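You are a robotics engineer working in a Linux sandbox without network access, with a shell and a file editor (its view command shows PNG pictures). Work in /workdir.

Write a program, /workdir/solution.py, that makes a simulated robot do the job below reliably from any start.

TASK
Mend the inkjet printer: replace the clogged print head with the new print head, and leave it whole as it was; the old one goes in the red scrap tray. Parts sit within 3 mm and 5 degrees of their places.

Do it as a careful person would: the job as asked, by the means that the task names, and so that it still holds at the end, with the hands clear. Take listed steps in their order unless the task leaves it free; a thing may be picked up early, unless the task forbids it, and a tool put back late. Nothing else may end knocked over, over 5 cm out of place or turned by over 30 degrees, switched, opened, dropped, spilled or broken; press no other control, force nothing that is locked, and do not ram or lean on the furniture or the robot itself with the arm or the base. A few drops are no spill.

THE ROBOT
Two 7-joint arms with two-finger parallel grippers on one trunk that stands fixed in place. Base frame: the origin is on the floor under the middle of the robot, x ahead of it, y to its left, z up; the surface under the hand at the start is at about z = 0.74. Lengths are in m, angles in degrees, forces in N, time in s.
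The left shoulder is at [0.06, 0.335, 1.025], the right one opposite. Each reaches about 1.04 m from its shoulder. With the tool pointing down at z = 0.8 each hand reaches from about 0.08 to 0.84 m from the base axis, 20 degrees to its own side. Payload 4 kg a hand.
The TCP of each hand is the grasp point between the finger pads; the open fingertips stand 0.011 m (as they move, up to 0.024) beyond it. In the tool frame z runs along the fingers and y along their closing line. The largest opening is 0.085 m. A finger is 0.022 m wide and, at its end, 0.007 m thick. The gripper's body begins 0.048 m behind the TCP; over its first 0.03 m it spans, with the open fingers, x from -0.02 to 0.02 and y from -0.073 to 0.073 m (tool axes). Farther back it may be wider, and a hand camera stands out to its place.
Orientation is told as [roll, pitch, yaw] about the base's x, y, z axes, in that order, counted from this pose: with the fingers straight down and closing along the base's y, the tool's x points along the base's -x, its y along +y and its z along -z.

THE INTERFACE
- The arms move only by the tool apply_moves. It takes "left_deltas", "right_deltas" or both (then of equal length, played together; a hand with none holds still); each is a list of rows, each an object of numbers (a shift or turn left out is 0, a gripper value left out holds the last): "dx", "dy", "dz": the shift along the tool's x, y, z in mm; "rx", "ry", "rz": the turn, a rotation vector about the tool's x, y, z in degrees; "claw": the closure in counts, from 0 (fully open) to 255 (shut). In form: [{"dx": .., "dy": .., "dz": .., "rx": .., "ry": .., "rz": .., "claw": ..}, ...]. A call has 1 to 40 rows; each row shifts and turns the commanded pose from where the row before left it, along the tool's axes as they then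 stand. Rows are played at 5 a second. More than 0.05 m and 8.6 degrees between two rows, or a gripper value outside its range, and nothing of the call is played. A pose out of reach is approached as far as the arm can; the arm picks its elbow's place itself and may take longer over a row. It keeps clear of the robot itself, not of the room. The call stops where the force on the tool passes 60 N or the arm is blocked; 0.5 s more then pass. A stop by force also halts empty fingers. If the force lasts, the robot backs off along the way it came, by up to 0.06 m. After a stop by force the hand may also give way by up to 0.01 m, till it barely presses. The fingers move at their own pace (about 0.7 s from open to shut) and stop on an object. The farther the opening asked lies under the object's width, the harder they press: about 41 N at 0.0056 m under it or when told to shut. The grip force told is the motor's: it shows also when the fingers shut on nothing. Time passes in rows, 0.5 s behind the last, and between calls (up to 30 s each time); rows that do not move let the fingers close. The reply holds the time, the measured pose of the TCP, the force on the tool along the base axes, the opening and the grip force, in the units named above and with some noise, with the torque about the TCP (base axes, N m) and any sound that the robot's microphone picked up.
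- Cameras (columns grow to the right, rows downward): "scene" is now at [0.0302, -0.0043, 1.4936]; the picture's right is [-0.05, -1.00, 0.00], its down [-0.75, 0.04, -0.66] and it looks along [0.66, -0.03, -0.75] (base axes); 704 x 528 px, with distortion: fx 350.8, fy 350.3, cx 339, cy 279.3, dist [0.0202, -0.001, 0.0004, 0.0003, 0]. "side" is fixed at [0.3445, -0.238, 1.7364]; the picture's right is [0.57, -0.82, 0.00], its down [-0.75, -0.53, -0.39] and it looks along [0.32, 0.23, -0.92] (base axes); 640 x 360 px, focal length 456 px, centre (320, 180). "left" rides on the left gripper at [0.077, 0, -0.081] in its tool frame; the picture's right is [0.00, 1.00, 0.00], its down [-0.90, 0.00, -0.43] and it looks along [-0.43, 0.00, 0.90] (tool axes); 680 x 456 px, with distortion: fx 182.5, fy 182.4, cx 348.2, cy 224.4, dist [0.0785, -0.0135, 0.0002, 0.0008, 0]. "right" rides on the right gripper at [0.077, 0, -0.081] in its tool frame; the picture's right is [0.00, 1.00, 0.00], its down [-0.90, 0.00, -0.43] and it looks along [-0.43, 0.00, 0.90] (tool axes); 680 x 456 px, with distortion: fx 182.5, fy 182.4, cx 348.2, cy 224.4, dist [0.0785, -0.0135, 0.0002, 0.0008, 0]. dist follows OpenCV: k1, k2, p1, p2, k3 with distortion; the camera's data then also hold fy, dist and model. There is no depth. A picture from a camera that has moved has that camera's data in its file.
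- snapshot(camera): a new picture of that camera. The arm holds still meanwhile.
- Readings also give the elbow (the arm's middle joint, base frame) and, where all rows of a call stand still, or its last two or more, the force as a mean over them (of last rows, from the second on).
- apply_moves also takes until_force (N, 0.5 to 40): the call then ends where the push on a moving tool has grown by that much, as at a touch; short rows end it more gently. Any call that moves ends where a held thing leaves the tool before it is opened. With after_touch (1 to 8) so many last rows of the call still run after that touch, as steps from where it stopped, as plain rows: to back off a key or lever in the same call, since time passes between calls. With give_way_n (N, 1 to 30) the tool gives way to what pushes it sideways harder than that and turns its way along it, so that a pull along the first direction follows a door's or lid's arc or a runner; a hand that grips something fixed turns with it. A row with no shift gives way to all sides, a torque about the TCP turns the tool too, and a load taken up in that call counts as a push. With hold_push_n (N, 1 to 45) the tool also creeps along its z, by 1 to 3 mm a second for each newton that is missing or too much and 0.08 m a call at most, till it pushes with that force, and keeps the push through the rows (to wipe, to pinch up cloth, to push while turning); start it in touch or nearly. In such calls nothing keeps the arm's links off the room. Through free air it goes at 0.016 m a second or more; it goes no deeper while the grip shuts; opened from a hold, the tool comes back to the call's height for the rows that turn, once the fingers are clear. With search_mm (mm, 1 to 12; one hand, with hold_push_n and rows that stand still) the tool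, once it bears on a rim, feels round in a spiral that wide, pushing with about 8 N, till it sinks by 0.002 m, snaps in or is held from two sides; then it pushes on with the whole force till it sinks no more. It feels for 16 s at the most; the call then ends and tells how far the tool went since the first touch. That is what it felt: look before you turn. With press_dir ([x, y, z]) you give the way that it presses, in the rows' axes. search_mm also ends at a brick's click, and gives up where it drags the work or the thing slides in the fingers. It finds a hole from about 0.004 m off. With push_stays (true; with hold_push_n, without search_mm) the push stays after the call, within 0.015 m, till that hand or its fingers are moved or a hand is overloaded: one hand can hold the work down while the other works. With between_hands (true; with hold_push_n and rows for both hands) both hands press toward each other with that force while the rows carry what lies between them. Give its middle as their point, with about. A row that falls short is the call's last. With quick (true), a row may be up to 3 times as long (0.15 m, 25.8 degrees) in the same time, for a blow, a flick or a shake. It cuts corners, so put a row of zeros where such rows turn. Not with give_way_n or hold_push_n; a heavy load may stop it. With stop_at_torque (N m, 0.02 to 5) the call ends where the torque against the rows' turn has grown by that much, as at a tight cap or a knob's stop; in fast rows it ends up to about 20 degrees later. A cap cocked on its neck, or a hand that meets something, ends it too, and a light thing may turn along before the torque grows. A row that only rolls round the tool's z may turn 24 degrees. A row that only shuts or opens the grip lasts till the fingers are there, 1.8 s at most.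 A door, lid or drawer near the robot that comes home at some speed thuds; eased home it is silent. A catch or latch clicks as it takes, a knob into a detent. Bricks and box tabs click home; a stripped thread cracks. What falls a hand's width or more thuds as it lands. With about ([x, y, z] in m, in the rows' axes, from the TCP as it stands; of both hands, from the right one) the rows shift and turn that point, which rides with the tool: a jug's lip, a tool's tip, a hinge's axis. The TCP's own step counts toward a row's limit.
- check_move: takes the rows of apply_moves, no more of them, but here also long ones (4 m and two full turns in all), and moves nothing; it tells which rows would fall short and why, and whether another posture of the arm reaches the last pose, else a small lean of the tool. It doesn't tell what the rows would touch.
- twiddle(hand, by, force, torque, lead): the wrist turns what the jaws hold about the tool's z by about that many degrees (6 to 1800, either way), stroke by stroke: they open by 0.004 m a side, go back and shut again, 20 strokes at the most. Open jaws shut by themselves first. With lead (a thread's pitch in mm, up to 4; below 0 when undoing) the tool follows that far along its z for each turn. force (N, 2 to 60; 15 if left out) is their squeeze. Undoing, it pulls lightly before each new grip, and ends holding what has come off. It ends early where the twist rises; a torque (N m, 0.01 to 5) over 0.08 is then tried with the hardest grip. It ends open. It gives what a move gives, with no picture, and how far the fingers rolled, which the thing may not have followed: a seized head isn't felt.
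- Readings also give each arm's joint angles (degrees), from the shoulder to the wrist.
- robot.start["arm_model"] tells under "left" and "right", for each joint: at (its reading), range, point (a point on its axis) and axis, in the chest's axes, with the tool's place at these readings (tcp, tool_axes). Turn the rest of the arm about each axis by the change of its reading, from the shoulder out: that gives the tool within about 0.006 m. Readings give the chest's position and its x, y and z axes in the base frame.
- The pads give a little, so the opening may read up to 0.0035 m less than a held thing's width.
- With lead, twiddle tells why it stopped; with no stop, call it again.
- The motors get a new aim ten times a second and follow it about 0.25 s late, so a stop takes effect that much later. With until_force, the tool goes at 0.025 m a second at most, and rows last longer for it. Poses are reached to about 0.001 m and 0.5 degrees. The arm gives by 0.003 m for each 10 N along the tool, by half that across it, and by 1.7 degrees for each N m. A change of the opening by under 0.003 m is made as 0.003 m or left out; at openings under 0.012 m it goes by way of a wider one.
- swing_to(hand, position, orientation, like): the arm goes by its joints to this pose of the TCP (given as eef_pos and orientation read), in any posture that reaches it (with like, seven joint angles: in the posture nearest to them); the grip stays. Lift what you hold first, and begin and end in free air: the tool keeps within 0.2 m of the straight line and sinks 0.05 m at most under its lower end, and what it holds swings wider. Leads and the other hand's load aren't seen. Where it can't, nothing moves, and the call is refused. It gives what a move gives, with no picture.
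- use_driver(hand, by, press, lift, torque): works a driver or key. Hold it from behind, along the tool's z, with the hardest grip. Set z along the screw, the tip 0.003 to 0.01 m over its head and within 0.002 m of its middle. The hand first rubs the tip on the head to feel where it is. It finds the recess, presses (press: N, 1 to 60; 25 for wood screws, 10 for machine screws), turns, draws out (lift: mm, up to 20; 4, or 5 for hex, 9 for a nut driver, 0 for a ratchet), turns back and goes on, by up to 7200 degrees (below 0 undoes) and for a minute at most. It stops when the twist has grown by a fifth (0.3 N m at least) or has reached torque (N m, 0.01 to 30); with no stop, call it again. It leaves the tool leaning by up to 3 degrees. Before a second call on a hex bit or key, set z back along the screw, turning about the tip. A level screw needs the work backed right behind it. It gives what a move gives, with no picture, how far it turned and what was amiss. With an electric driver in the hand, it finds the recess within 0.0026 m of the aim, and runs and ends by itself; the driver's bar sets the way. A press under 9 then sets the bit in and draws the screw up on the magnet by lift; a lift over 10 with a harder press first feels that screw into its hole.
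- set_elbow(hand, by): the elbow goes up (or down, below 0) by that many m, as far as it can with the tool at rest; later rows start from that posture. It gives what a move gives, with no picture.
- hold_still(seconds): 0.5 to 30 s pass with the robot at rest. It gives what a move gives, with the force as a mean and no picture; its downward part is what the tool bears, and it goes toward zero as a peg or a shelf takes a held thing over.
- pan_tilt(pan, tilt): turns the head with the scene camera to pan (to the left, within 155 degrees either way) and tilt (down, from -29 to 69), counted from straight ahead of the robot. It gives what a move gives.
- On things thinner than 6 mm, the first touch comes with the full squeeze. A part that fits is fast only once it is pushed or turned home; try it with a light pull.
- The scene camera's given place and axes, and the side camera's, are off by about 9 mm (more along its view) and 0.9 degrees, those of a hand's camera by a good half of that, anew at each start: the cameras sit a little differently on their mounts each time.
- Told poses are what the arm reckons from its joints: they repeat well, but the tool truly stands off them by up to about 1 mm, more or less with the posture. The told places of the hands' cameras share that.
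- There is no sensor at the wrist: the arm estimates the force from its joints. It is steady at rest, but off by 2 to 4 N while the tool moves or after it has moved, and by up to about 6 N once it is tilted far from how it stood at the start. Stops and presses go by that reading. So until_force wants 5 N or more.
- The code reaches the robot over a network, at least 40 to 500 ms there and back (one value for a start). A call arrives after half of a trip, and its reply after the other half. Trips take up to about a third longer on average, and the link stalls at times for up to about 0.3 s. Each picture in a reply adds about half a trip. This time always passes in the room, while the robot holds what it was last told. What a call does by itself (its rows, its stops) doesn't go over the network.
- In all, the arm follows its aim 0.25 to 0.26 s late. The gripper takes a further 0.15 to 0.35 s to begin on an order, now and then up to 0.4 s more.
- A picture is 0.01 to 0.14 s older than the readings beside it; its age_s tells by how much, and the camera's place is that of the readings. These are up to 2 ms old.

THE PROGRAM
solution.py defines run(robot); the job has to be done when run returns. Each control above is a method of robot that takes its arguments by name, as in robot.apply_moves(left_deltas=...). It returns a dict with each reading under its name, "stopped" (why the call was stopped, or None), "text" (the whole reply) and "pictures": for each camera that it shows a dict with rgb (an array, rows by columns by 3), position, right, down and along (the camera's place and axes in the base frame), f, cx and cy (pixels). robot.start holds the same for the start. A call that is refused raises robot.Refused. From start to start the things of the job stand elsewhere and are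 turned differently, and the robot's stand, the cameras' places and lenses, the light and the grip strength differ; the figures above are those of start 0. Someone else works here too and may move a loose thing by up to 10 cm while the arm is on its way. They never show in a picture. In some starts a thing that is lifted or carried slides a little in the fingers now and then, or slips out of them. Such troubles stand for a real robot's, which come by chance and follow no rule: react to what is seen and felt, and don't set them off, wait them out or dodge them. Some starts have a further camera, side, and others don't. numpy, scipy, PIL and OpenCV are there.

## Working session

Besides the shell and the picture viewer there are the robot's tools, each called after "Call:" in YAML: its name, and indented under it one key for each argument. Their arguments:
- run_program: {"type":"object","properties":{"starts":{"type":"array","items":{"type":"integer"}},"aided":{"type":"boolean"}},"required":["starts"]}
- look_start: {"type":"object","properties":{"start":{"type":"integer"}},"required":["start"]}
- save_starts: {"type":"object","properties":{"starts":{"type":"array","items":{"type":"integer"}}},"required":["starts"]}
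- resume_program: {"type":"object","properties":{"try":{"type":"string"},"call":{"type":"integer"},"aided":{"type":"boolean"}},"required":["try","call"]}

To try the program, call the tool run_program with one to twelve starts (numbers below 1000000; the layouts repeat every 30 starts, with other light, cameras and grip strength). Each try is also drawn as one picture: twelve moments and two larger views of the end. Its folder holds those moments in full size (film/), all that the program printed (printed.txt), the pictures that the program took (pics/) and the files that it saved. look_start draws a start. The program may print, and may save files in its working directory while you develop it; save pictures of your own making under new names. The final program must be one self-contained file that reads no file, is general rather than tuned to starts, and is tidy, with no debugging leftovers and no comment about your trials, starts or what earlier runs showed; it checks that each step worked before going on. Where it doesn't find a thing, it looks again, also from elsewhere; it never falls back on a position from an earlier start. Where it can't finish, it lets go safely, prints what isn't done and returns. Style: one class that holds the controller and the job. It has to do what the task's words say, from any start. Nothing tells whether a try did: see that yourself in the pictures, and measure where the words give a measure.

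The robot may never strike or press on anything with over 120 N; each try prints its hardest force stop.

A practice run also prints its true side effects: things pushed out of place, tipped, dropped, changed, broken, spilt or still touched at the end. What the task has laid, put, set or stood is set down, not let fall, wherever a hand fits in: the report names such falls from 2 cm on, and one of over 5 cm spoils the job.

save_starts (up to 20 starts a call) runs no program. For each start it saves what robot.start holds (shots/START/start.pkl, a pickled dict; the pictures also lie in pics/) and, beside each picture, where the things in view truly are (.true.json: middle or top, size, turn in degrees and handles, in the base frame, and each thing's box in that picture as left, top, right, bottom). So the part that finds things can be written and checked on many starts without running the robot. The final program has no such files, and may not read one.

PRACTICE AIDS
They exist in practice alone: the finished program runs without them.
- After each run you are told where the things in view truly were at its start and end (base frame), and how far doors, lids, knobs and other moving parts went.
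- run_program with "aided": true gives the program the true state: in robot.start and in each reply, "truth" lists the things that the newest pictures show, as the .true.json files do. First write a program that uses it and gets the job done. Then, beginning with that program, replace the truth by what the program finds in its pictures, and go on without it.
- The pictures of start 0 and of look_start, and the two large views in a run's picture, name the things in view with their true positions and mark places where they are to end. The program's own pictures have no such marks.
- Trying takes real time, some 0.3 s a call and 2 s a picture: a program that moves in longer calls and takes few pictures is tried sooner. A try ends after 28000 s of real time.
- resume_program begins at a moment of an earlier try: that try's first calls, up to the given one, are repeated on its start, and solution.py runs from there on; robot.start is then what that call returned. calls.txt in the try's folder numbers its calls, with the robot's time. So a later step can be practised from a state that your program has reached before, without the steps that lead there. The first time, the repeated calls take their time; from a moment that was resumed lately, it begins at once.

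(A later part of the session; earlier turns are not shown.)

```bash
cd /workdir; cat src/a_geom.py src/b_models.py
```

```text
import functools
import itertools
from types import SimpleNamespace

import cv2
import numpy as np
from scipy.spatial import ConvexHull
from scipy.spatial.transform import Rotation

MM = 1e-3
UP, LEVEL = np.array([0.0, 0.0, 1.0]), np.array([1.0, 1.0, 0.0])
TABLE_Z = 0.74
AIR = -1
TABLE, DARK, GREY, WHITE, BLUE, CYAN, MAGENTA, YELLOW, RED, STAIN, ORANGE, SLATE, NOTE = range(13)
PAINTS = np.array([  # red, green, blue, spread of the log brightness, spread of the hue
    (0.71, 0.95, 1.19, 0.35, 0.04), (0.26, 0.28, 0.30, 0.45, 0.07), (0.60, 0.67, 0.72, 0.28, 0.06),
    (1.15, 1.22, 1.22, 0.38, 0.05), (0.31, 0.56, 0.92, 0.35, 0.12), (0.41, 0.94, 1.21, 0.30, 0.12),
    (0.99, 0.50, 0.77, 0.35, 0.18), (1.19, 1.11, 0.41, 0.35, 0.15), (0.82, 0.30, 0.29, 0.40, 0.20),
    (0.50, 0.31, 0.45, 0.35, 0.13), (0.80, 0.57, 0.25, 0.40, 0.17), (0.51, 0.55, 0.59, 0.25, 0.05),
    (1.31, 1.36, 1.04, 0.25, 0.09)], np.float32)
COLOURS = PAINTS[:, :3]


# ---------------------------------------------------------------- poses (4 x 4 matrices)

def rigid(shift=(0, 0, 0), turn=(0, 0, 0)):
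    """Pose or poses from a shift in metres and a rotation vector in degrees."""
    shift, turn = np.broadcast_arrays(np.asarray(shift, float), np.asarray(turn, float))
    pose = np.tile(np.eye(4), shift.shape[:-1] + (1, 1))
    matrices = Rotation.from_rotvec(np.radians(turn).reshape(-1, 3)).as_matrix()
    pose[..., :3, :3] = matrices.reshape(shift.shape[:-1] + (3, 3))
    pose[..., :3, 3] = shift
    return pose


def inverse(pose):
    return np.linalg.inv(pose)


def place(pose, points):
    """Points of a pose's frame in the frame that the pose is given in."""
    return points @ np.swapaxes(pose[..., :3, :3], -1, -2) + pose[..., None, :3, 3]


def shifted(pose, shift):
    return rigid(shift) @ pose


def turn_of(pose):
    return Rotation.from_matrix(pose[..., :3, :3]).as_rotvec(degrees=True)


def yaw_of(pose):
    return np.degrees(np.arctan2(pose[..., 1, 0] - pose[..., 0, 1], pose[..., 0, 0] + pose[..., 1, 1]))


def tilt_of(pose):
    return np.degrees(np.arccos(np.clip(pose[..., 2, 2], -1, 1)))


def yawed(angles):
    return rigid(turn=np.multiply.outer(angles, UP))


def gap(first, second):
    """Distance and angle between two poses."""
    step = inverse(first) @ second
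    return np.linalg.norm(step[:3, 3]), np.linalg.norm(turn_of(step))


def unit(vectors):
    return vectors / np.maximum(np.linalg.norm(vectors, axis=-1, keepdims=True), 1e-9)


def grid(*axes):
    return np.stack(np.meshgrid(*axes, indexing="ij"), -1).reshape(-1, len(axes))


def spread(low, high, pitch):
    """Middles of equal cells, each about one pitch long."""
    count = max(1, round((high - low) / pitch))
    return low + (np.arange(count) + 0.5) * (high - low) / count


# ---------------------------------------------------------------- shapes (painted boxes)

def blocks(rows, marks=(), dots=()):
    """A shape from rows (x0, x1, y0, y1, z0, z1, paint) and dots (x, y, z, radius, paint), in mm.

    Marks are flat rows that lie on a face; dots lie on a face that looks up."""
    def corners(table):
        return np.sort(np.reshape([row[:6] for row in table], (-1, 3, 2)), -1).swapaxes(1, 2) * MM
    return SimpleNamespace(
        boxes=corners(rows), paints=[row[6] for row in rows],
        marks=corners(marks), mark_paints=[row[6] for row in marks],
        dots=[(np.array(dot[:3]) * MM, dot[3] * MM, dot[4]) for dot in dots])


def within(box, points, margin=0.0):
    return ((points >= box[0] - margin) & (points <= box[1] + margin)).all(-1)


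def paint_at(shape, points):
    paint = np.full(points.shape[:-1], AIR)
    for box, colour in zip(shape.boxes, shape.paints):
        paint[within(box, points)] = colour
    solid = paint != AIR
    for box, colour in zip(shape.marks, shape.mark_paints):
        paint[solid & within(box, points, (box[0] == box[1]) * 0.4 * MM)] = colour
    for middle, radius, colour in shape.dots:
        near = np.linalg.norm(points - middle, axis=-1) < radius
        paint[solid & near & (abs(points[..., 2] - middle[2]) < 0.4 * MM)] = colour
    return paint


def add_skin(shape, pitch):
    """Gives the shape sample points on its outer faces, with normals and paints."""
    points, normals = [], []
    for box, axis, side in itertools.product(shape.boxes, range(3), range(2)):
        face = grid(*[[box[side, k]] if k == axis else spread(*box[:, k], pitch) for k in range(3)])
        points.append(face)
        normals.append(np.tile(np.eye(3)[axis] * (2 * side - 1), (len(face), 1)))
    points, normals = np.vstack(points), np.vstack(normals)
    keep = np.flatnonzero(paint_at(shape, points + 0.2 * MM * normals) == AIR)
    keep = np.random.default_rng(0).permutation(keep)
    shape.skin, shape.normals = points[keep], normals[keep]
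    shape.skin_paints = paint_at(shape, shape.skin - 0.2 * MM * shape.normals)


def add_outline(shape, pitch, rounded):
    """Gives the shape sample points on its edges and paint borders, with the faces that meet there."""
    rows = []
    for box, axis in itertools.product([*shape.boxes, *shape.marks], range(3)):
        if box[0, axis] < box[1, axis]:
            line = grid(*[spread(*box[:, k], pitch) if k == axis else np.unique(box[:, k]) for k in range(3)])
            rows += [(point, np.eye(3)[axis - 1], np.eye(3)[axis - 2]) for point in line]
    for middle, radius, _ in shape.dots:
        for angle in spread(0, 2 * np.pi, min(pitch / radius, 0.7)):
            outward = np.array([np.cos(angle), np.sin(angle), 0])
            rows.append((middle + radius * outward, outward, UP))
    points, first, second = map(np.array, zip(*rows))
    around = np.stack([first + second, second - first, -first - second, first - second], 1)
    paint = paint_at(shape, points[:, None] + 0.2 * MM * around)
    solid = paint != AIR
    flat = (solid.sum(1) == 2) & (np.where(solid, paint, 99).min(1) != paint.max(1))
    corner = solid.sum(1) == 1
    outward = -(around * solid[..., None]).sum(1)
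    faces = np.stack([unit(axis * (outward * axis).sum(1, keepdims=True)) for axis in (first, second)], 1)
    faces[flat] = unit(outward[flat])[:, None]
    keep = np.flatnonzero(flat | corner)
    keep = keep[np.unique(points[keep].round(5), axis=0, return_index=True)[1]]
    keep = np.random.default_rng(0).permutation(keep)
    shape.outline, shape.faces = points[keep], faces[keep]
    shape.tangents = np.cross(first, second)[keep]
    shape.roundness = rounded * (corner & (paint.max(1) == shape.paints[0]))[keep]


def resting_turns(corners):
    """The turns that lay a shape on each large face of its hull, the upright one first."""
    hull = ConvexHull(corners)
    sides = corners[hull.simplices[:, 1:]] - corners[hull.simplices[:, :1]]
    normals, face = np.unique(hull.equations[:, :3].round(4) + 0, axis=0, return_inverse=True)
    areas = np.bincount(face.ravel(), np.linalg.norm(np.cross(sides[:, 0], sides[:, 1]), axis=1) / 2)
    normals = np.array(sorted(normals[areas > 700 * MM ** 2], key=lambda normal: normal[2]))
    return rigid(turn=unit(np.cross(normals + (1e-6, 0, 0), -UP)) * np.degrees(np.arccos(-normals[:, 2:])))


def underside(shape, poses):
    """The height of a shape's lowest corner, counted from its frame's origin."""
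    return (poses[..., 2, :3] @ shape.corners.T).min(-1)


def with_yaws(turns, step=15):
    return (yawed(np.arange(0, 360, step))[:, None] @ turns).reshape(-1, 4, 4)


def model(rows, marks=(), dots=(), pitch=2.5, rounded=0.0):
    shape = blocks(rows, marks, dots)
    add_skin(shape, 2 * pitch * MM)
    add_outline(shape, pitch * MM, rounded * MM)
    shape.corners = np.vstack([grid(*box.T) for box in shape.boxes])
    shape.rests = resting_turns(shape.corners)
    return shape


def cast(things, origin, rays, table=True):
    """Follows rays to the first of the (shape, pose) pairs or the table: their lengths and paints."""
    reach = (TABLE_Z - origin[2]) / np.minimum(rays[:, 2], -1e-6) if table else np.full(len(rays), np.inf)
    paint = np.full(len(rays), TABLE)
    for shape, pose in things:
        start, ways = (origin - pose[:3, 3]) @ pose[:3, :3], rays @ pose[:3, :3] + 1e-12
        before, slopes = reach.copy(), 1 / ways.T
        for box in shape.boxes:
            low, high = (box[0] - start)[:, None] * slopes, (box[1] - start)[:, None] * slopes
            enter, leave = np.minimum(low, high).max(0), np.maximum(low, high).min(0)
            reach = np.where((enter > 0) & (enter < leave) & (enter < reach), enter, reach)
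        hit = reach < before
        found = paint_at(shape, start + ways[hit] * (reach[hit, None] + 0.02 * MM))
        paint[hit] = np.where(found == AIR, shape.paints[0], found)
    return reach, paint


# ---------------------------------------------------------------- the things
# Each part's frame lies in the middle of its bounds, turned as it sits in the printer:
# x to the back, y to the left. The printer's frame lies on the table under the head's seat.

def head_model(stains=(), smears=()):
    return model(
        [(-31.7, 31.5, -26.2, 26.2, -24.5, -11, DARK), (-31.7, -22.6, -26.2, 26.2, -11, 5, DARK),
         (-31.7, -24.1, -14.6, 14.6, 5, 24.5, BLUE)],
        marks=[(-31.7, -31.7, -11, 11, -22, -10, ORANGE), *smears],
        dots=[*stains, (-10, -11, -11, 5, CYAN), (5, -11, -11, 5, MAGENTA), (20, -11, -11, 5, YELLOW),
              (5, 16, -11, 2.8, GREY)])


def cartridge_model(half, body, stripes):
    marks = [(-19, 25, 1 - half, half - 1, 26, 26, WHITE)]
    for low, high, paint in stripes:
        marks += [(-26.3, 4.1, low, high, 26, 26, paint), (-26.3, -26.3, low, high, 1, 26, paint)]
    return model([(-26.3, 26.3, -half, half, -25.5, 26, body)], marks)


SHAPES = {
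    "printer": model(
        [(-100, 148, -189, 189, 0, 48, WHITE), (-100, -81, -160, 160, 48, 82, WHITE),
         (-97, 58, 160, 186, 48, 108, WHITE), (-97, 58, -186, -160, 48, 108, WHITE),
         (58, 145, -186, 186, 48, 120, WHITE), (52, 58, -160, 160, 48, 107, DARK), (71.5, 137, -111, 91, 120, 123, SLATE),
         (-81, 52, -160, 160, 48, 49, DARK), (-44, 44, -32, 32, 49, 70, DARK),
         (-44, 44, 27, 32, 70, 100, DARK), (-44, 44, -32, -27, 70, 100, DARK),
         (-44, -33, -27, 27, 70, 100, DARK), (33, 44, -27, 27, 70, 100, DARK)],
        marks=[(76, 111, 99, 168, 120, 120, NOTE), (-100, -100, -112, 112, 8, 26, DARK)],
        dots=[(x, 172.5, 108, 5.7, SLATE) for x in (-59.7, -37.1, -14.5)], pitch=4, rounded=10),
    "tray": model(
        [(-64, 64, -64, 64, 0, 4, RED), (-64, 64, 61, 64, 4, 29, RED), (-64, 64, -64, -61, 4, 29, RED),
         (61, 64, -61, 61, 4, 29, RED), (-64, -61, -61, 61, 4, 29, RED)], pitch=4, rounded=2),
    "colour cartridge": cartridge_model(15.1, GREY, [(-12.6, -4.2, YELLOW), (-4.2, 4.2, MAGENTA), (4.2, 12.6, CYAN)]),
    "black cartridge": cartridge_model(10.1, DARK, [(-7.2, 7.2, DARK)]),
    "new head": head_model(),
    "old head": head_model([(-8, 0, -11, 10.5, STAIN), (14, -7, -11, 12, STAIN), (12, 13, -11, 8, STAIN)],
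                           [(-31.7, -24.1, -8, 13, 24.5, 24.5, STAIN), (-31.7, -31.7, -8, 13, 10, 24.5, STAIN)]),
}
SEATS = {"colour cartridge": rigid((5 * MM, -11 * MM, 110 * MM)), "black cartridge": rigid((5 * MM, 16 * MM, 110 * MM)),
         "new head": rigid((0, 0, 95 * MM)), "old head": rigid((0, 0, 95 * MM))}


def tip_length(width):
    """How far the fingertips stand beyond the grasp point."""
    return np.interp(width, (0, 0.03, 0.053, 0.07, 0.085), (0.024, 0.023, 0.0205, 0.0165, 0.011))


def gripper_shape(width):
    """Fingers, knuckles, body, wrist and camera in the tool's frame."""
    pad, tip = width / 2 / MM, tip_length(width) / MM
    rows = [(-38, 38, -42, 42, -125, -78), (-47, 47, -47, 47, -350, -125), (-60, -38, -20, 20, -125, -75),
            (55, 102, -20, 20, -125, -70), (40, 85, -48, 48, -175, -125)]
    for side in (-1, 1):
        rows += [(-11, 11, side * pad, side * (pad + 7), tip - 8, tip),
                 (-11, 11, side * pad, side * (pad + 14), tip - 38, tip - 8),
                 (-19, 19, side * max(pad - 3, 0), side * (pad + 26), -48, tip - 38),
                 (-14, 14, side * (pad + 26), side * (48 + pad / 2), -48, tip - 56),
                 (-20, 20, 0, side * (63 + pad / 4), -95, -48)]
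    return blocks([row + (DARK,) for row in rows])
```

```bash
cd /workdir; cat src/e_plan.py
```

```text
# ---------------------------------------------------------------- arms, grasps and routes

DOWN = np.diag([-1.0, 1.0, -1.0, 1.0])
SHOULDERS = {"left": np.array([0.06, 0.335, 1.025]), "right": np.array([0.06, -0.335, 1.025])}
WIDEST = 0.085
STANDOFF = rigid((0, 0, -0.06))
ROW_KEYS = ("dx", "dy", "dz", "rx", "ry", "rz")


def tool_pose(point, yaw, lean=(0, 0, 0)):
    """The tool at a point: fingers down and turned by yaw, then leant by a level rotation vector."""
    return rigid(point, lean) @ yawed(yaw) @ DOWN


def azimuth_of(vectors):
    return np.degrees(np.arctan2(vectors[..., 1], vectors[..., 0]))


def posture(hand, poses):
    """The wrist's place, counted from the shoulder, and its roll, counted from the middle of its range."""
    arm = poses[..., :3, 3] - 0.31 * poses[..., :3, 2] - SHOULDERS[hand]
    return arm, (yaw_of(poses @ DOWN) - azimuth_of(arm)) % 360 - 180


def effort(hand, poses):
    """How awkward tool poses are for an arm that must also rise from them; infinite when out of reach."""
    arm, roll = posture(hand, poses)
    reach, lean = np.linalg.norm(arm + 0.06 * UP, axis=-1), tilt_of(poses @ DOWN)
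    inward = -(unit(arm * LEVEL) * poses[..., :3, 2]).sum(-1)
    cost = lean / 25 + (lean / 50) ** 4 + (roll / 125) ** 4 + 50 * np.maximum(reach - 0.68, 0) + 4 * np.maximum(inward, 0)
    return np.where((abs(reach - 0.51) < 0.205) & (lean < 63) & (abs(roll) < 140) & (inward < 0.4), cost, np.inf)


def between(hand, start, end, pitch):
    """Even steps from one tool pose to another, the way round that keeps the wrist within its range."""
    ends = np.array([start, end])
    arms, rolls = posture(hand, ends)
    yaws = azimuth_of(arms) + rolls + 180
    states = np.column_stack([ends[:, :3, 3], turn_of(ends @ DOWN @ yawed(-yaws)), yaws])
    change = states[1] - states[0]
    count = int(max(np.linalg.norm(change[:3]) / pitch, (np.linalg.norm(change[3:6]) + abs(change[6])) / 8) + 0.999) or 1
    path = states[0] + np.arange(1, count + 1)[:, None] / count * change
    return tool_pose(path[:, :3], path[:, 6], path[:, 3:6])


def steps_through(hand, waypoints, pitch):
    return np.concatenate([waypoints[:1]] + [between(hand, *pair, pitch) for pair in zip(waypoints, waypoints[1:])])


def rows_along(poses):
    steps = inverse(poses[:-1]) @ poses[1:]
    return [dict(zip(ROW_KEYS, row)) for row in np.column_stack([steps[:, :3, 3] / MM, turn_of(steps)]).tolist()]


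def widened(heights, margin):
    return cv2.dilate(heights, disc(margin / CELL))


def detour(hand, start, end, heights):
    """The pose by which the way between two poses is short and leads over little but bare table."""
    path, heights = between(hand, start, end, 0.01), widened(heights, 0.05) - TABLE_Z
    vias = shifted(path[len(path) // 2], grid(*[np.arange(-0.2, 0.21, 0.02)] * 2, [0]))
    cost = 0.01 * np.minimum(effort(hand, vias), 1000)
    for stop in (start[:3, 3], end[:3, 3]):
        legs = vias[:, :3, 3] - stop
        cost += np.linalg.norm(legs, axis=1) * (1 + 30 * map_at(heights, stop + spread(0, 1, 0.05)[:, None, None] * legs)).mean(0)
    return vias[cost.argmin()]


def route(hand, waypoints, points, heights, pitch):
    """Steps that keep the tool's points above the heights: straight up, through the waypoints, straight down."""
    path = steps_through(hand, waypoints, pitch)
    levels = np.pad(path[:, 2, 3] + np.maximum(rise_needed(heights, path, points), 0), 1, mode="edge")
    path[:, 2, 3] = np.max([levels[:-2], levels[1:-1], levels[2:]], 0)
    return np.concatenate([steps_through(hand, [waypoints[0], *path], 1.5 * pitch), between(hand, path[-1], waypoints[-1], 0.012)])


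def viewpoints(hand, middle, points, heights):
    """Up to three tool poses above the heights from which the hand's camera sees a point from different sides."""
    outward, found = middle - SHOULDERS[hand], []
    leans = np.multiply.outer(np.arange(0, 51, 10), unit(np.cross(outward, UP)))
    for roll in (-105, 0, 105):
        poses = tool_pose(middle, azimuth_of(outward) + 180 + roll, leans) @ rigid((0, 0, -0.1))
        poses[:, 2, 3] += np.maximum(rise_needed(heights, poses, points), 0)
        costs = effort(hand, poses) + 20 * poses[:, 2, 3]
        if costs.min() < np.inf:
            found.append(poses[costs.argmin()])
    return found


@functools.cache
def gripper_points(millimetres):
    """Points all over the gripper at this opening, closer together on the fingers."""
    points = []
    for box in gripper_shape(millimetres * MM).boxes:
        pitch = 0.005 if box[1, 2] > -0.04 else 0.012
        lattice = grid(*[np.linspace(low, high, int((high - low) / pitch) + 2) for low, high in box.T])
        points.append(lattice[~within(box, lattice, -1e-6)])
    return np.vstack(points)


@functools.cache
def grasps_of(name):
    """The ways to take a part by two opposite faces; those straight down on its top are fit to seat it."""
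    shape, grasps, axes = SHAPES[name], [], np.eye(3)
    depths = (0.017 if "head" in name else 0.013, 0.009)
    for box, axis, angle, flip, depth in itertools.product(shape.boxes, range(3), range(0, 360, 15), (1, -1), depths):
        half, closing = (box[1] - box[0]) / 2, flip * axes[axis]
        approach = np.cos(np.radians(angle)) * axes[axis - 1] + np.sin(np.radians(angle)) * axes[axis - 2]
        extent, width = approach ** 2 @ half, 2 * half[axis]
        pose = rigid(box.mean(0) - approach * (max(extent - depth, 3 * MM - extent) + tip_length(width)))
        pose[:3, :3] = np.column_stack([np.cross(closing, approach), closing, approach])
        points = np.vstack([gripper_points(round(width / MM) + gape) for gape in (2, 20)])
        points = place(pose, points[points[:, 2] > -0.06])
        if not any(within(other, points).any() for other in shape.boxes):
            seating = (axis, angle, depth) == (0, 180, depths[0]) and (box == shape.boxes[-1]).all()
            grasps.append(SimpleNamespace(pose=pose, width=width, seating=seating, cost=0.5 * (not seating) + (depth < 0.01)))
    return grasps


def clear_of(heights, poses, width, gape):
    """Which tool poses leave room for the open fingers, for their way in and for their closing."""
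    opened, closed = gripper_points(round((width + gape) / MM)), gripper_points(round(width / MM))
    return rise_needed(heights, poses, np.vstack([opened, closed[closed[:, 2] > 0], place(STANDOFF, opened[::3])])) < -1.5 * MM


def fit_to_seat(name, grip):
    """Whether a part with this pose in the tool's frame can be pressed into its seat."""
    gaps = [gap(inverse(grip), grasp.pose) for grasp in grasps_of(name) if grasp.seating]
    return any(distance < 0.01 and angle < 10 for distance, angle in gaps)
```

```bash
cd /workdir; sed -n 1,330p src/f_job.py
```

```text
# ---------------------------------------------------------------- the job

PARKED = {hand: tool_pose((0.32, 0.52 * side, 1.02), 180 + 35 * side) for hand, side in (("left", 1), ("right", -1))}
PARKED_JOINTS = [-35, 5, 0, 105, 0, 70, 0]
STAGING = {"colour cartridge": (-0.18, -0.15, 0), "black cartridge": (-0.18, -0.06, 0),  # in the printer's frame
           "old head": (-0.18, 0.1, 0), "new head": (-0.18, 0.1, 0)}
BRACE = tool_pose((-0.091, 0.06, 0.084), 35, (-31, -22, 0)) @ rigid((0, 0, -0.024))  # fingertips on the front ledge
STRONG_REACH = 0.53  # from the shoulder to where an arm can still pull a part off
STILL = [{"dx": 0.0}] * 2
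FLAT, TIPPED = (8, 8, 1, 0.3, 0.3, 8), (8, 8, 8, 10, 10, 10)  # slacks of a thing at rest
SLIDE = (4, 0.5, 3, 0.15, 4, 0.3)  # slack of a part between the fingers
SLIDES = rigid(*np.split(grid(np.arange(-12, 13, 2) * MM, [0], np.arange(-6, 17, 2) * MM, [0], np.arange(-24, 25, 4), [0]), 2, 1))
NUDGES = np.array([(0, 0, 0), (0, 1.5, 0), (0, -1.5, 0), (1.5, 0, 0), (-1.5, 0, 0), (0, 3, 0), (0, -3, 0)]) * MM


class Setback(Exception):
    """A step did not work out, and is worth another go."""


class Impasse(Exception):
    """The job cannot be finished."""


class PrinterRepair:
    """Drives the two arms and changes the print head."""

    def __init__(self, robot):
        self.robot, self.readings, self.sounds = robot, robot.start, ""
        self.mounts = dict.fromkeys(("scene", "left", "right"), np.eye(4))
        self.places = {}  # the poses of the things that are at rest
        self.clutter, self.bulk = relief([]), np.zeros(MAP_SHAPE, bool)
        self.home = self.held = self.lost = self.vouched = None
        self.latched, self.shunned = set(), []

    # ------------------------------------------------------------ readings and moves

    def tool(self, hand):
        pose = rigid(self.readings[f"{hand}_eef_pos"])
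        pose[:3, :3] = Rotation.from_euler("xyz", self.readings[f"{hand}_orientation"], degrees=True).as_matrix()
        return pose @ DOWN

    def width(self, hand):
        return self.readings[f"{hand}_gripper_width"]

    def force(self, hand):
        return np.array(self.readings[f"{hand}_force"])

    def holds(self, hand):
        return self.held is not None and self.held.hand == hand

    def play(self, hand, rows, **options):
        """Plays rows, watching the part in the fingers; tells whether the arm was stopped."""
        for first in range(0, len(rows), 40):
            self.readings = self.robot.apply_moves(**{f"{hand}_deltas": rows[first:first + 40]}, **options)
            self.sounds += str(self.readings.get("heard", ""))
            stopped = self.readings["stopped"] or ""
            if self.held and (self.width(self.held.hand) < 0.003 or "left the tool" in stopped):
                held, self.held = self.held, None
                self.lost = held.name, (self.tool(held.hand) @ held.grip)[:3, 3]
                raise Setback(f"the {held.name} slipped out of the fingers")
            if stopped:
                return True
        return False

    def set_opening(self, hand, width):
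        self.play(hand, [{"claw": round(255 * max(1 - width / WIDEST, 0))}])

    def shift(self, hand, step):
        """Shifts the arm's aim along the base's axes, whether or not the tool can follow."""
        tool = self.tool(hand)
        return self.play(hand, rows_along(steps_through(hand, [tool, shifted(tool, step)], 0.01)) + STILL)

    def follow(self, hand, path):
        """Goes through free air along a path of poses."""
        stopped = self.play(hand, rows_along(np.concatenate([[self.tool(hand)], path])) + STILL)
        if stopped or gap(self.tool(hand), path[-1])[0] > 0.02:
            self.shunned.append((hand, path[-1]))
            raise Setback(f"the {hand} arm did not get where it was going")

    def glide(self, hand, target, pitch=0.012):
        self.follow(hand, between(hand, self.tool(hand), target, pitch))

    def settle(self, hand, target):
        """Glides to a pose as exactly as the arm's friction allows."""
        for _ in range(4):
            if np.less(gap(self.tool(hand), target), (0.8 * MM, 0.5)).all():
                return
            self.glide(hand, target)

    def feel(self, hand, target, force=6):
        """Goes slowly toward a pose until the tool meets something; tells how far short it stays."""
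        short = np.inf
        while True:
            before = short
            stopped = self.play(hand, rows_along(steps_through(hand, [self.tool(hand), target], 0.005)), until_force=force)
            short = gap(self.tool(hand), target)[0]
            if not stopped or before - short < 2 * MM:
                return short

    def bulk_of(self, hand):
        """Points of the gripper and of what it holds, in the tool's frame."""
        points = gripper_points(round(self.width(hand) / MM))[::2]
        if self.holds(hand):
            shape = SHAPES[self.held.name]
            return np.vstack([points, place(self.held.grip, np.vstack([shape.corners, shape.skin]))])
        return points

    def ceiling(self, hand):
        """The heights that a hand keeps above: a part is carried low, an empty hand gives things a wide berth."""
        margin, clearance = (0.015, 0.01) if self.holds(hand) else (0.03, 0.03)
        return widened(self.heights(), margin) + clearance

    def travel(self, hand, target):
        waypoints, pitch = [self.tool(hand), target], 0.015 if self.holds(hand) else 0.03
        if self.holds(hand) and gap(*waypoints)[0] > 0.1:
            waypoints.insert(1, detour(hand, *waypoints, self.heights()))
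        path = route(hand, waypoints, self.bulk_of(hand), self.ceiling(hand), pitch)
        samples = path[np.linspace(0, len(path) - 1, min(len(path), 40)).astype(int)]
        if "fall short" in self.robot.check_move(**{f"{hand}_deltas": rows_along(samples)})["text"]:
            self.shunned.append((hand, target))
            raise Setback(f"the {hand} arm cannot reach there")
        self.follow(hand, path[1:])

    def park(self, *hands):
        for hand in hands:
            if gap(self.tool(hand), PARKED[hand])[0] > 0.03:
                self.travel(hand, PARKED[hand])

    def make_way_for(self, hand):
        self.park("left" if hand == "right" else "right")

    def let_go(self, hand, opening):
        """Opens the fingers and draws them back along their length."""
        self.held = None
        self.set_opening(hand, opening)
        self.glide(hand, self.tool(hand) @ STANDOFF)

    # ------------------------------------------------------------ what is where

    def things(self, *without):
        return [(SHAPES[name], pose) for name, pose in self.places.items() if name not in without]

    def heights(self, *without):
        return np.maximum(self.clutter, relief(self.things(*without)))

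    def seat(self, name):
        return self.places["printer"] @ SEATS[name]

    def seated(self):
        return [name for name in SEATS if name in self.places and np.less(gap(self.places[name], self.seat(name)), (0.004, 6)).all()]

    def move_printer(self, motion):
        for name in ["printer", *self.seated()]:
            self.places[name] = motion @ self.places[name]

    def lies_flat(self, name):
        return (SHAPES[name].rests[:, 2, :3] @ self.places[name][2, :3]).max() > np.cos(np.radians(2))

    def has_arrived(self, name, goal):
        pose = self.places[name]
        on_table = pose[2, 3] + underside(SHAPES[name], pose) < TABLE_Z + 0.01
        if goal == "tray":
            return on_table and abs(place(inverse(self.places["tray"]) @ pose, SHAPES[name].corners)[:, :2]).max() < 0.064
        return name in self.latched if goal == "printer" else on_table and tilt_of(pose) < 3

    # ------------------------------------------------------------ looking

    def look(self, camera):
        picture = self.robot.snapshot(camera=camera)["pictures"][camera]
        blockers = [(gripper_shape(self.width(hand)), self.tool(hand)) for hand in SHOULDERS]
        return make_view(picture, self.mounts[camera], blockers)

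    def load(self):
        return [(SHAPES[self.held.name], self.tool(self.held.hand) @ self.held.grip)] if self.held else []

    def look_around(self, middle, hand=None):
        """Views of a point from several sides, by the hand that gets there best."""
        hand = hand or (self.held.hand if self.held else min(SHOULDERS, key=lambda h: np.linalg.norm(middle - SHOULDERS[h])))
        self.make_way_for(hand)
        if not self.held:
            self.set_opening(hand, WIDEST)
        views = []
        for pose in viewpoints(hand, middle, self.bulk_of(hand), self.ceiling(hand)):
            try:
                self.travel(hand, pose)
            except Setback:
                if self.readings["stopped"]:
                    raise
                continue
            views.append(self.look(hand))
            views[-1].blockers += self.load()
        return views

    def search(self, name, views, middle, radius, pitch, turns, slack):
        """The best sighting of a thing in weighed views, within so far of a point."""
        places = middle[:2] + grid(*[np.arange(-radius, radius, pitch)] * 2)
        others = self.things(name)
        places = places[np.argsort(map_at(self.bulk, places), kind="stable")[:max((~map_at(self.bulk, places)).sum(), 9)]]
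        return recognise(views, SHAPES[name], turns, places, relief(others), others, slack)

    def weighed(self, views, *without):
        for view in views:
            weigh(view, self.things(*without), self.bulk)
        return views

    def align(self, camera, views, slack, mount_slack=(0,) * 6):
        """Fits the printer with what sits in it, and the camera on its mount; tells whether the edges agree."""
        names, pivot = ["printer", *self.seated()], self.places["printer"] @ rigid(0.1 * UP)
        group, state = [(SHAPES[name], self.places[name]) for name in names], np.zeros(12)
        if any(mount_slack):
            state = rough_state(self.weighed(views, *names), group, slack, pivot, mount_slack)
        motion, mount, share = fit(views, group, self.things(*names) + self.load(), slack, pivot, mount_slack, state, (6, 5, 4, 3, 2, 2))
        if share > 0.55:
            self.move_printer(motion)
            self.mounts[camera] = self.mounts[camera] @ mount
            for view in views:
                view.pose = view.pose @ mount
        return share > 0.55

    def measure_printer(self, mount_slack):
        """Looks at the printer closely with the right hand, to tell its place and that of the hand's camera."""
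        for height in (0.1, 0.14, 0.18):
            views = self.look_around(self.places["printer"][:3, 3] + height * UP, "right")
            if views and self.align("right", views, (20, 20, 0.5, 0.03, 0.03, 3), mount_slack):
                return
        raise Impasse("the printer cannot be made out")

    def find_printer(self):
        shape, places = SHAPES["printer"], grid(np.arange(0.3, 1, 0.015), np.arange(-0.6, 0.6, 0.015))
        for pan in (0, 25, -25):
            self.readings = self.robot.pan_tilt(pan=pan, tilt=50)
            views = self.weighed([self.look("scene")])
            poses = resting_poses(views, shape, yawed(np.arange(-20, 21, 5)), places, self.clutter)
            sighting = best_sighting(views, shape, shortlist(views, shape, poses, 3), [], FLAT)
            if sighting.sure:
                self.places["printer"] = rigid((*sighting.pose[:2, 3], TABLE_Z), yaw_of(sighting.pose) * UP)
                self.places.update({name: self.seat(name) for name in ("old head", "black cartridge", "colour cartridge")})
                return
        raise Impasse("the printer is not to be seen")

    def survey(self):
        """Finds the tray and the new head, and charts what else is on the table."""
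        self.park("left", "right")
        view, printer = self.look("scene"), self.places["printer"][:3, 3]
        self.align("scene", [view], (0,) * 6, (8, 8, 15, 0.9, 0.9, 0.9))
        for name in ("tray", "new head"):
            sighting = self.search(name, self.weighed([view]), printer, 0.55, 0.008, with_yaws(np.eye(4)), FLAT)
            self.places[name] = sighting.pose
            self.clutter, self.bulk = chart_clutter(view, self.things())
        self.true_left_camera()

    def true_left_camera(self):
        views = self.look_around(place(self.places["printer"], np.array([(-0.05, 0.1, 0.08)]))[0], "left")
        if not views or not self.align("left", views, (0.7, 0.7, 0.5, 0.03, 0.03, 0.1), (4, 4, 10, 0.7, 0.7, 0.7)):
            print("The left camera could not be checked against the printer.")

    def confirm(self, name, view):
        """Checks in a close view that a thing is where it is believed to be, and trues its pose."""
        shape, pose, others = SHAPES[name], self.places[name], self.things(name) + self.load()
        if name == "printer" or name in self.seated():
            if not self.align("right", [view], (1.5, 1.5, 0.3, 0.03, 0.03, 0.4)):
                self.measure_printer((1, 1, 2, 0.2, 0.2, 0.2))
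                raise Setback("the printer has shifted")
            return
        weigh(view, others, self.bulk)
        steps = grid(*[np.arange(-12, 13, 3) * MM] * 2, [0], [0], [0], np.arange(-15, 16, 5))
        poses = shifted(rigid(steps[:, :3], steps[:, 3:]) @ shifted(pose, -pose[:3, 3]), pose[:3, 3])
        slack = FLAT if self.lies_flat(name) else (2, 2, 1, 2, 2, 2)
        sighting = best_sighting([view], shape, [pose, *shortlist([view], shape, poses, 2)], others, slack)
        twin = best_twin([view], shape, sighting.pose, shape.rests, others, slack) if slack == FLAT else sighting
        if twin.sure and twin.merit > sighting.merit + 0.2:
            self.places[name] = twin.pose
            raise Setback(f"the {name} lies another way round")
        if sighting.sure:
            self.places[name] = sighting.pose
        elif self.vouched != name:
            self.lost = name, pose[:3, 3]
            raise Setback(f"the {name} is not where it was")

    def inspect(self, name, middle):
        """The best sighting of a thing, lying in any way, in fresh views of a place; None if there is none."""
        views, shape = self.weighed(self.look_around(middle)), SHAPES[name]
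        if not views:
            return None
        sightings = [self.search(name, views, middle, 0.14, 0.006, with_yaws(shape.rests[:1 if name == "tray" else None]), FLAT)]
        if name != "tray":
            sightings.append(refine(views, shape, self.seat(name), self.things(), (1, 1, 1.5, 1, 1, 1)))
            sightings.append(self.search(name, views, middle, 0.14, 0.006, ALL_TURNS, TIPPED))
            sightings[-1].merit -= 0.06
        return max((sighting for sighting in sightings if sighting.sure), key=lambda sighting: sighting.merit, default=None)

    def hideouts(self, name, last):
        """Where to look for a lost thing: where it last was, where the head camera suggests, then all round."""
        yield last
        if not self.held:
            self.park("left", "right")
        views = self.weighed([self.look("scene")])
        yield self.search(name, views, last, 0.5, 0.008, with_yaws(SHAPES[name].rests, 30), FLAT).pose[:3, 3]
        printer = self.places["printer"]
        places = place(printer, grid([-0.22, -0.03, 0.16], [-0.3, -0.1, 0.1, 0.3, 0.5], [0.05]))
        yield from sorted(places, key=lambda middle: np.linalg.norm(middle - last))

    def hunt(self):
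        name, last = self.lost
        before = self.places.get(name)
        for middle in self.hideouts(name, np.append(last[:2], map_at(self.heights(name), last) + 0.02)):
            self.places.pop(name, None)
            sighting = self.inspect(name, middle)
            if sighting and np.linalg.norm(sighting.pose[:2, 3] - middle[:2]) > 0.06:
                sighting = self.inspect(name, sighting.pose[:3, 3]) or sighting
            if sighting:
                self.places[name], self.lost = sighting.pose, None
                self.vouched = name if before is not None and gap(before, sighting.pose)[0] < 0.008 else None
                return
        raise Impasse(f"the {name} is not to be found")

    def see_grip(self, view):
        """The pose of the held part in the tool's frame, as the hand's camera has it; None if it is unclear."""
        shape, tool, others = SHAPES[self.held.name], self.tool(self.held.hand), self.things()
        known = tool @ self.held.grip
        poses = [known, *shortlist(self.weighed([view]), shape, tool @ SLIDES @ self.held.grip, 3)]
        best = max((refine([view], shape, pose, others, SLIDE, tool) for pose in poses),
                   key=lambda sighting: sighting.edges + sighting.colours - 8 * gap(known, sighting.pose)[0])
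        return inverse(tool) @ best.pose if best.edges > 0.5 and best.colours > 0.4 else None

    def track_grip(self, view):
        """Follows a slide of the held part by how its look has changed."""
        held, seen = self.held, self.see_grip(view)
```

```bash
cd /workdir; sed -n 330,630p src/f_job.py
```

```text
        held, seen = self.held, self.see_grip(view)
        if seen is not None and np.greater(gap(held.seen, seen), (2 * MM, 3)).any():
            held.grip, held.seen = seen @ inverse(held.seen) @ held.grip, seen

    # ------------------------------------------------------------ choosing

    def cost(self, hand, poses):
        """The effort of tool poses, more near those that have failed."""
        costs = effort(hand, poses)
        for pose in (pose for owner, pose in self.shunned if owner == hand):
            alike = np.einsum("...ij,ij", poses[..., :3, :3], pose[:3, :3]) > 2.96
            costs = costs + 4 * (alike & (np.linalg.norm(poses[..., :2, 3] - pose[:2, 3], axis=-1) < 0.06))
        return costs

    def destinations(self, name, goal):
        """Poses in which a part may be set down and their costs; on the table, upright and handy is best."""
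        shape, heights = SHAPES[name], self.heights(name)
        turns = with_yaws(shape.rests)
        turns[:, 2, 3] = -underside(shape, turns)
        wish = place(self.places["printer"], np.array([STAGING[name]]))[0]
        spots = wish * LEVEL + grid(*[np.arange(-0.18, 0.19, 0.03)] * 2, [TABLE_Z])
        spots = spots[map_at(widened(heights + self.bulk, 0.06), spots) < TABLE_Z + 0.005]
        spots = spots[np.argsort(np.linalg.norm(spots - wish, axis=1))[:14]]
        poses = shifted(turns, spots[:, None])
        upright = poses[:, ::len(shape.rests)]
        finisher = "left" if goal == "tray" else "right"
        handy = np.min([effort(finisher, upright @ grasp.pose) for grasp in grasps_of(name) if grasp.seating], 0)
        costs = (7 + np.minimum(handy, 6).repeat(len(shape.rests), 1) + 10 * np.linalg.norm(spots - wish, axis=1)[:, None]
                 + tilt_of(turns) / 8 + 3 * np.maximum(turns[:, 0, 2], 0))
        poses, costs = poses.reshape(-1, 4, 4), costs.ravel()
        if goal == "tray":
            poses = np.concatenate([poses, self.places["tray"] @ shifted(turns, 0.004 * UP)])
            costs = np.append(costs, tilt_of(turns) / 90)
        return SimpleNamespace(poses=poses, costs=costs, spots=len(spots) * len(turns), heights=widened(heights, CELL))

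    def best_put(self, name, goal, hand, grip, width, choices):
        """Where a part held in this way is best set down: cost, pose and what takes it (None for the table)."""
        puts = [(np.inf, None, None)]
        if goal == "printer" and hand == "right" and fit_to_seat(name, grip):
            puts.append((self.cost(hand, self.seat(name) @ inverse(grip)), self.seat(name), "printer"))
        tools = choices.poses @ inverse(grip)
        costs = choices.costs + self.cost(hand, tools)
        for batch in np.argsort(costs)[:48].reshape(-1, 8):
            batch = batch[clear_of(choices.heights, tools[batch], width, 0.012)]
            if len(batch):
                puts.append((costs[batch[0]], choices.poses[batch[0]], "tray" if batch[0] >= choices.spots else None))
                break
        return min(puts, key=lambda put: put[0])

    def best_pick(self, name, goal):
        """The hand, the grasp and the fingers' gape that serve best to take a part on toward its goal."""
        pose, grasps = self.places[name], grasps_of(name)
        if name in self.seated():
            return "right", next(g for g in grasps if g.seating and g.pose[1, 0] < 0), 0.018  # camera away from the brace
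        choices, tools = self.destinations(name, goal), pose @ np.array([grasp.pose for grasp in grasps])
        picks = []
        for hand in SHOULDERS:
            costs = self.cost(hand, tools)
            for k in np.flatnonzero(costs < np.inf):
                gape = next((g for g in (0.02, 0.014, 0.009) if clear_of(choices.heights, tools[k:k + 1], grasps[k].width, g)[0]), None)
                if gape:
                    put = self.best_put(name, goal, hand, inverse(grasps[k].pose), grasps[k].width, choices)
                    picks.append((costs[k] + grasps[k].cost - 200 * gape + put[0], hand, grasps[k], gape))
        best = min(picks, key=lambda pick: pick[0], default=[np.inf])
        if best[0] == np.inf:
            raise Impasse(f"the {name} lies where it cannot be taken")
        return best[1:]

    # ------------------------------------------------------------ taking and putting

    def pick(self, name, goal):
        hand, grasp, gape = self.best_pick(name, goal)
        self.make_way_for(hand)
        self.set_opening(hand, grasp.width + gape)
        self.travel(hand, self.places[name] @ grasp.pose @ STANDOFF)
        self.confirm(name, self.look(hand))
        target = self.places[name] @ grasp.pose
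        self.settle(hand, target @ STANDOFF)
        self.vouched, seated = None, name in self.seated()
        if self.feel(hand, target @ rigid((0, 0, -0.003)), 7) < 0.006:
            self.settle(hand, target)
            resting = self.force(hand)
            self.set_opening(hand, 0)
            if abs(self.width(hand) - grasp.width) < 0.004:
                grip = inverse(self.tool(hand)) @ self.places.pop(name)
                self.held = SimpleNamespace(name=name, hand=hand, grip=grip, seen=grip, width=grasp.width, gape=gape)
                self.take_hold(seated, resting)
                return
        self.shunned.append((hand, target))
        self.lost = name, self.places[name][:3, 3]
        self.let_go(hand, grasp.width + gape)
        raise Setback(f"the fingers missed the {name}")

    def take_hold(self, seated, resting):
        """Notes how the part just gripped looks in the hand, and pulls it free if it sits in the printer."""
        held = self.held
        seen = self.see_grip(self.look(held.hand))
        if seen is not None:
            held.seen = seen
            if not seated and np.greater(gap(held.grip, seen), (0.005, 6)).any():
                held.grip = seen
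        if seated and not self.pull_free(resting):
            self.places[held.name] = self.seat(held.name)
            self.let_go(held.hand, held.width + held.gape)
            self.readings = self.robot.set_elbow(hand="right", by=-0.1)
            raise Setback(f"the {held.name} did not come off")

    def pull_free(self, resting):
        """Holds the printer down with the left hand while the right one pulls its part up."""
        brace = self.places["printer"] @ BRACE
        self.set_opening("left", 0)
        self.travel("left", shifted(brace, 0.015 * UP) @ STANDOFF @ STANDOFF)
        self.settle("left", shifted(brace, 0.015 * UP))
        free = False
        if 0.005 < self.feel("left", shifted(brace, -0.012 * UP)) < 0.02:
            down = (-UP @ self.tool("left")[:3, :3]).tolist()
            self.play("left", STILL * 3, hold_push_n=18, press_dir=down, push_stays=True)
            free = self.strain(3 * MM, resting, "pop")
        self.glide("left", shifted(brace, 0.015 * UP) @ STANDOFF @ STANDOFF, 0.02)
        self.park("left")
        return free

    def strain(self, step, resting, sound):
        """Pulls or pushes the held part in small upright steps till it gives, then takes the load off."""
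        start, ordered, self.sounds = self.tool("right")[:3, 3], np.zeros(3), ""
        for _ in range(16):
            load = self.force("right") - resting
            gave = sound in self.sounds or self.tool("right")[2, 3] - start[2] > 0.008
            if gave or abs(load[2]) > 51:
                break
            ease = np.clip(0.15 * load[:2], -1, 1) * MM + (0.07 * step, 0) if step > 0 else (0, 0)
            ordered += (*ease, step)
            self.shift("right", (*ease, step))
        self.shift("right", self.tool("right")[:3, 3] - start - ordered)
        return gave

    def put(self, goal):
        held = self.held
        hand, name = held.hand, held.name
        cost, pose, taker = self.best_put(name, goal, hand, held.grip, held.width, self.destinations(name, goal))
        if cost == np.inf:
            raise Impasse(f"there is nowhere to put the {name}")
        hover = pose @ inverse(held.grip)
        rise = rise_needed(self.ceiling(hand), hover[None], self.bulk_of(hand))[0]
        self.travel(hand, shifted(hover, rise * UP))
        view = self.look(hand)
        self.track_grip(view)
        if taker:
            before = self.places[taker]
            self.confirm(taker, view)
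            pose = self.places[taker] @ inverse(before) @ pose
        target = pose @ inverse(held.grip)
        if gap(hover, target)[0] > 0.02 or taker == "printer" and not fit_to_seat(name, held.grip):
            raise Setback(f"the {name} has slid in the fingers")
        if taker == "printer":
            latched = self.insert(target, rise)
        else:
            latched = False
            self.set_down(target, rise)
        self.places[name] = pose
        self.let_go(hand, held.width + 0.016)
        self.shunned.clear()
        if latched:
            self.latched.add(name)
        view = self.look(hand)
        self.confirm(name, view)
        if taker == "tray":
            self.confirm(taker, view)

    def set_down(self, target, rise):
        hand = self.held.hand
        self.glide(hand, shifted(target, rise * UP))
        if self.feel(hand, shifted(target, -0.015 * UP)) > 0.03:
            self.shunned.append((hand, target))
            self.glide(hand, shifted(self.tool(hand), 0.01 * UP))
            raise Setback(f"something lies where the {self.held.name} was to go")

    def insert(self, target, rise):
        """Lowers the held part into its seat, a little to the side if it meets a rim, and presses it till it snaps in."""
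        for nudge in NUDGES:
            self.settle("right", shifted(target, nudge + rise * UP))
            resting, self.sounds = self.force("right"), ""
            short = self.feel("right", shifted(target, nudge - 0.015 * UP), 7)
            if short < 0.024:
                if "snap" in self.sounds or self.strain(-3 * MM, resting, "snap"):
                    return True
                break
            rise = short - 0.01
            self.glide("right", shifted(target, nudge + rise * UP))
        self.shunned += [("right", target)]
        raise Setback(f"the {self.held.name} did not go into its seat")

    def bring(self, name, goal):
        """Takes a part to the table, the tray or the printer, by as many grasps as it needs."""
        for _ in range(30):
            try:
                if self.lost:
                    self.hunt()
                elif self.held:
                    self.put(goal)
                elif self.has_arrived(name, goal):
                    return
                else:
                    self.pick(name, goal)
            except Setback as setback:
                print(f"Trying again: {setback}.")
        raise Impasse(f"the {name} could not be brought to the {goal}")

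    # ------------------------------------------------------------ the printer as a whole

    def drag(self, target, lift):
        """Takes the right hand to a pose although what it grips holds it back, then takes the load off."""
        path = steps_through("right", [self.tool("right"), shifted(self.tool("right"), lift), shifted(target, lift)], 0.008)
        if not self.play("right", rows_along(path) + STILL):
            lag = np.clip((target - self.tool("right"))[:3, 3], -0.025, 0.025) * LEVEL
            if not self.shift("right", lag):
                self.shift("right", (self.tool("right") - target)[:3, 3] * LEVEL - lag - lift)

    def slide_printer(self, goal):
        """Slides the printer to a pose by its front ledge, gripped in line with its middle."""
        for _ in range(3):
            printer = self.places["printer"]
            way = (inverse(printer) @ goal)[:2, 3]
            if np.less(gap(printer, goal), (0.012, 3)).all():
                return True
            ledge = tool_pose((-0.092, np.clip(-0.116 * way[1] / (way[0] or MM), -0.105, 0.105), 0.09), 90)
            self.make_way_for("right")
            self.set_opening("right", 0.045)
            self.travel("right", printer @ ledge @ STANDOFF)
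            if self.feel("right", printer @ ledge, 7) < 0.006:
                self.set_opening("right", 0)
                if abs(self.width("right") - 0.02) < 0.005:
                    self.drag(goal @ ledge, 0.005 * UP * (way[0] > 0))  # pushing would press it on the table
                    self.move_printer(rigid((self.tool("right") - printer @ ledge)[:3, 3] * LEVEL))
            self.let_go("right", 0.045)
            self.measure_printer((1, 1, 2, 0.2, 0.2, 0.2))
        return gap(self.places["printer"], goal)[0] < 0.03

    def work_place(self):
        """Where the printer is near enough for the right arm to pull its parts off."""
        outward = self.home[:3, 3] - SHOULDERS["right"]
        slant = np.radians(np.clip(1.6 * azimuth_of(outward), -42, 42))
        poses = shifted(self.home, np.multiply.outer(np.arange(0, -0.25, -0.005), (np.cos(slant), np.sin(slant), 0)))
        reach = np.linalg.norm(poses[:, :2, 3] + 0.01 - SHOULDERS["right"][:2], axis=1)
        return poses[abs(reach - STRONG_REACH).argmin()] if reach[0] > STRONG_REACH else self.home

    def rest_place(self):
        """The printer's first place, or the nearest to it where it does not run into the tray."""
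        steps = grid(*[np.arange(-0.03, 0.031, 0.005)] * 2, [0])
        poses, shape = shifted(self.home, steps), SHAPES["printer"]
        heights = widened(relief([(SHAPES["tray"], self.places["tray"])]), 0.008)
        covered = (map_at(heights, place(poses, shape.outline)) > TABLE_Z + MM).sum(1)
        return poses[(covered + 100 * np.linalg.norm(steps, axis=1)).argmin()]

    # ------------------------------------------------------------ the steps

    def prepare(self):
        for hand, pose in PARKED.items():
            try:
                self.readings = self.robot.swing_to(
                    hand=hand, position=pose[:3, 3].tolist(), orientation=[0, 0, float(yaw_of(pose @ DOWN))], like=PARKED_JOINTS)
            except self.robot.Refused:
                self.park(hand)
        self.find_printer()
        self.measure_printer((4, 4, 10, 0.7, 0.7, 0.7))
        self.home = self.places["printer"]
        self.survey()
        self.slide_printer(self.work_place())

    def mend(self):
        steps = [("colour cartridge", "table"), ("black cartridge", "table"), ("old head", "tray"),
                 ("new head", "printer"), ("black cartridge", "printer"), ("colour cartridge", "printer")]
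        try:
            self.prepare()
            while steps:
                self.bring(*steps[0])
                steps.pop(0)
        except (Impasse, Setback, self.robot.Refused) as reason:
            print(f"Stopping: {reason}. Not done: " + ", ".join(f"{name} to the {goal}" for name, goal in steps) + ".")
        self.tidy_up()
        if not steps:
            print("The new head and both cartridges are seated, and the old head lies in the tray.")

    def tidy_up(self):
        """Sets down what is still held, slides the printer back and takes the hands away."""
        try:
            if self.held:
                held = self.held
                self.feel(held.hand, shifted(self.tool(held.hand), -0.2 * UP))
                self.let_go(held.hand, held.width + held.gape)
            if "tray" in self.places and not self.slide_printer(self.rest_place()):
                print("Not done: the printer is not back in its place.")
            self.park("left", "right")
        except (Impasse, Setback, self.robot.Refused) as reason:
            print(f"Not done: tidying up, as {reason}.")


def run(robot):
    PrinterRepair(robot).mend()
```

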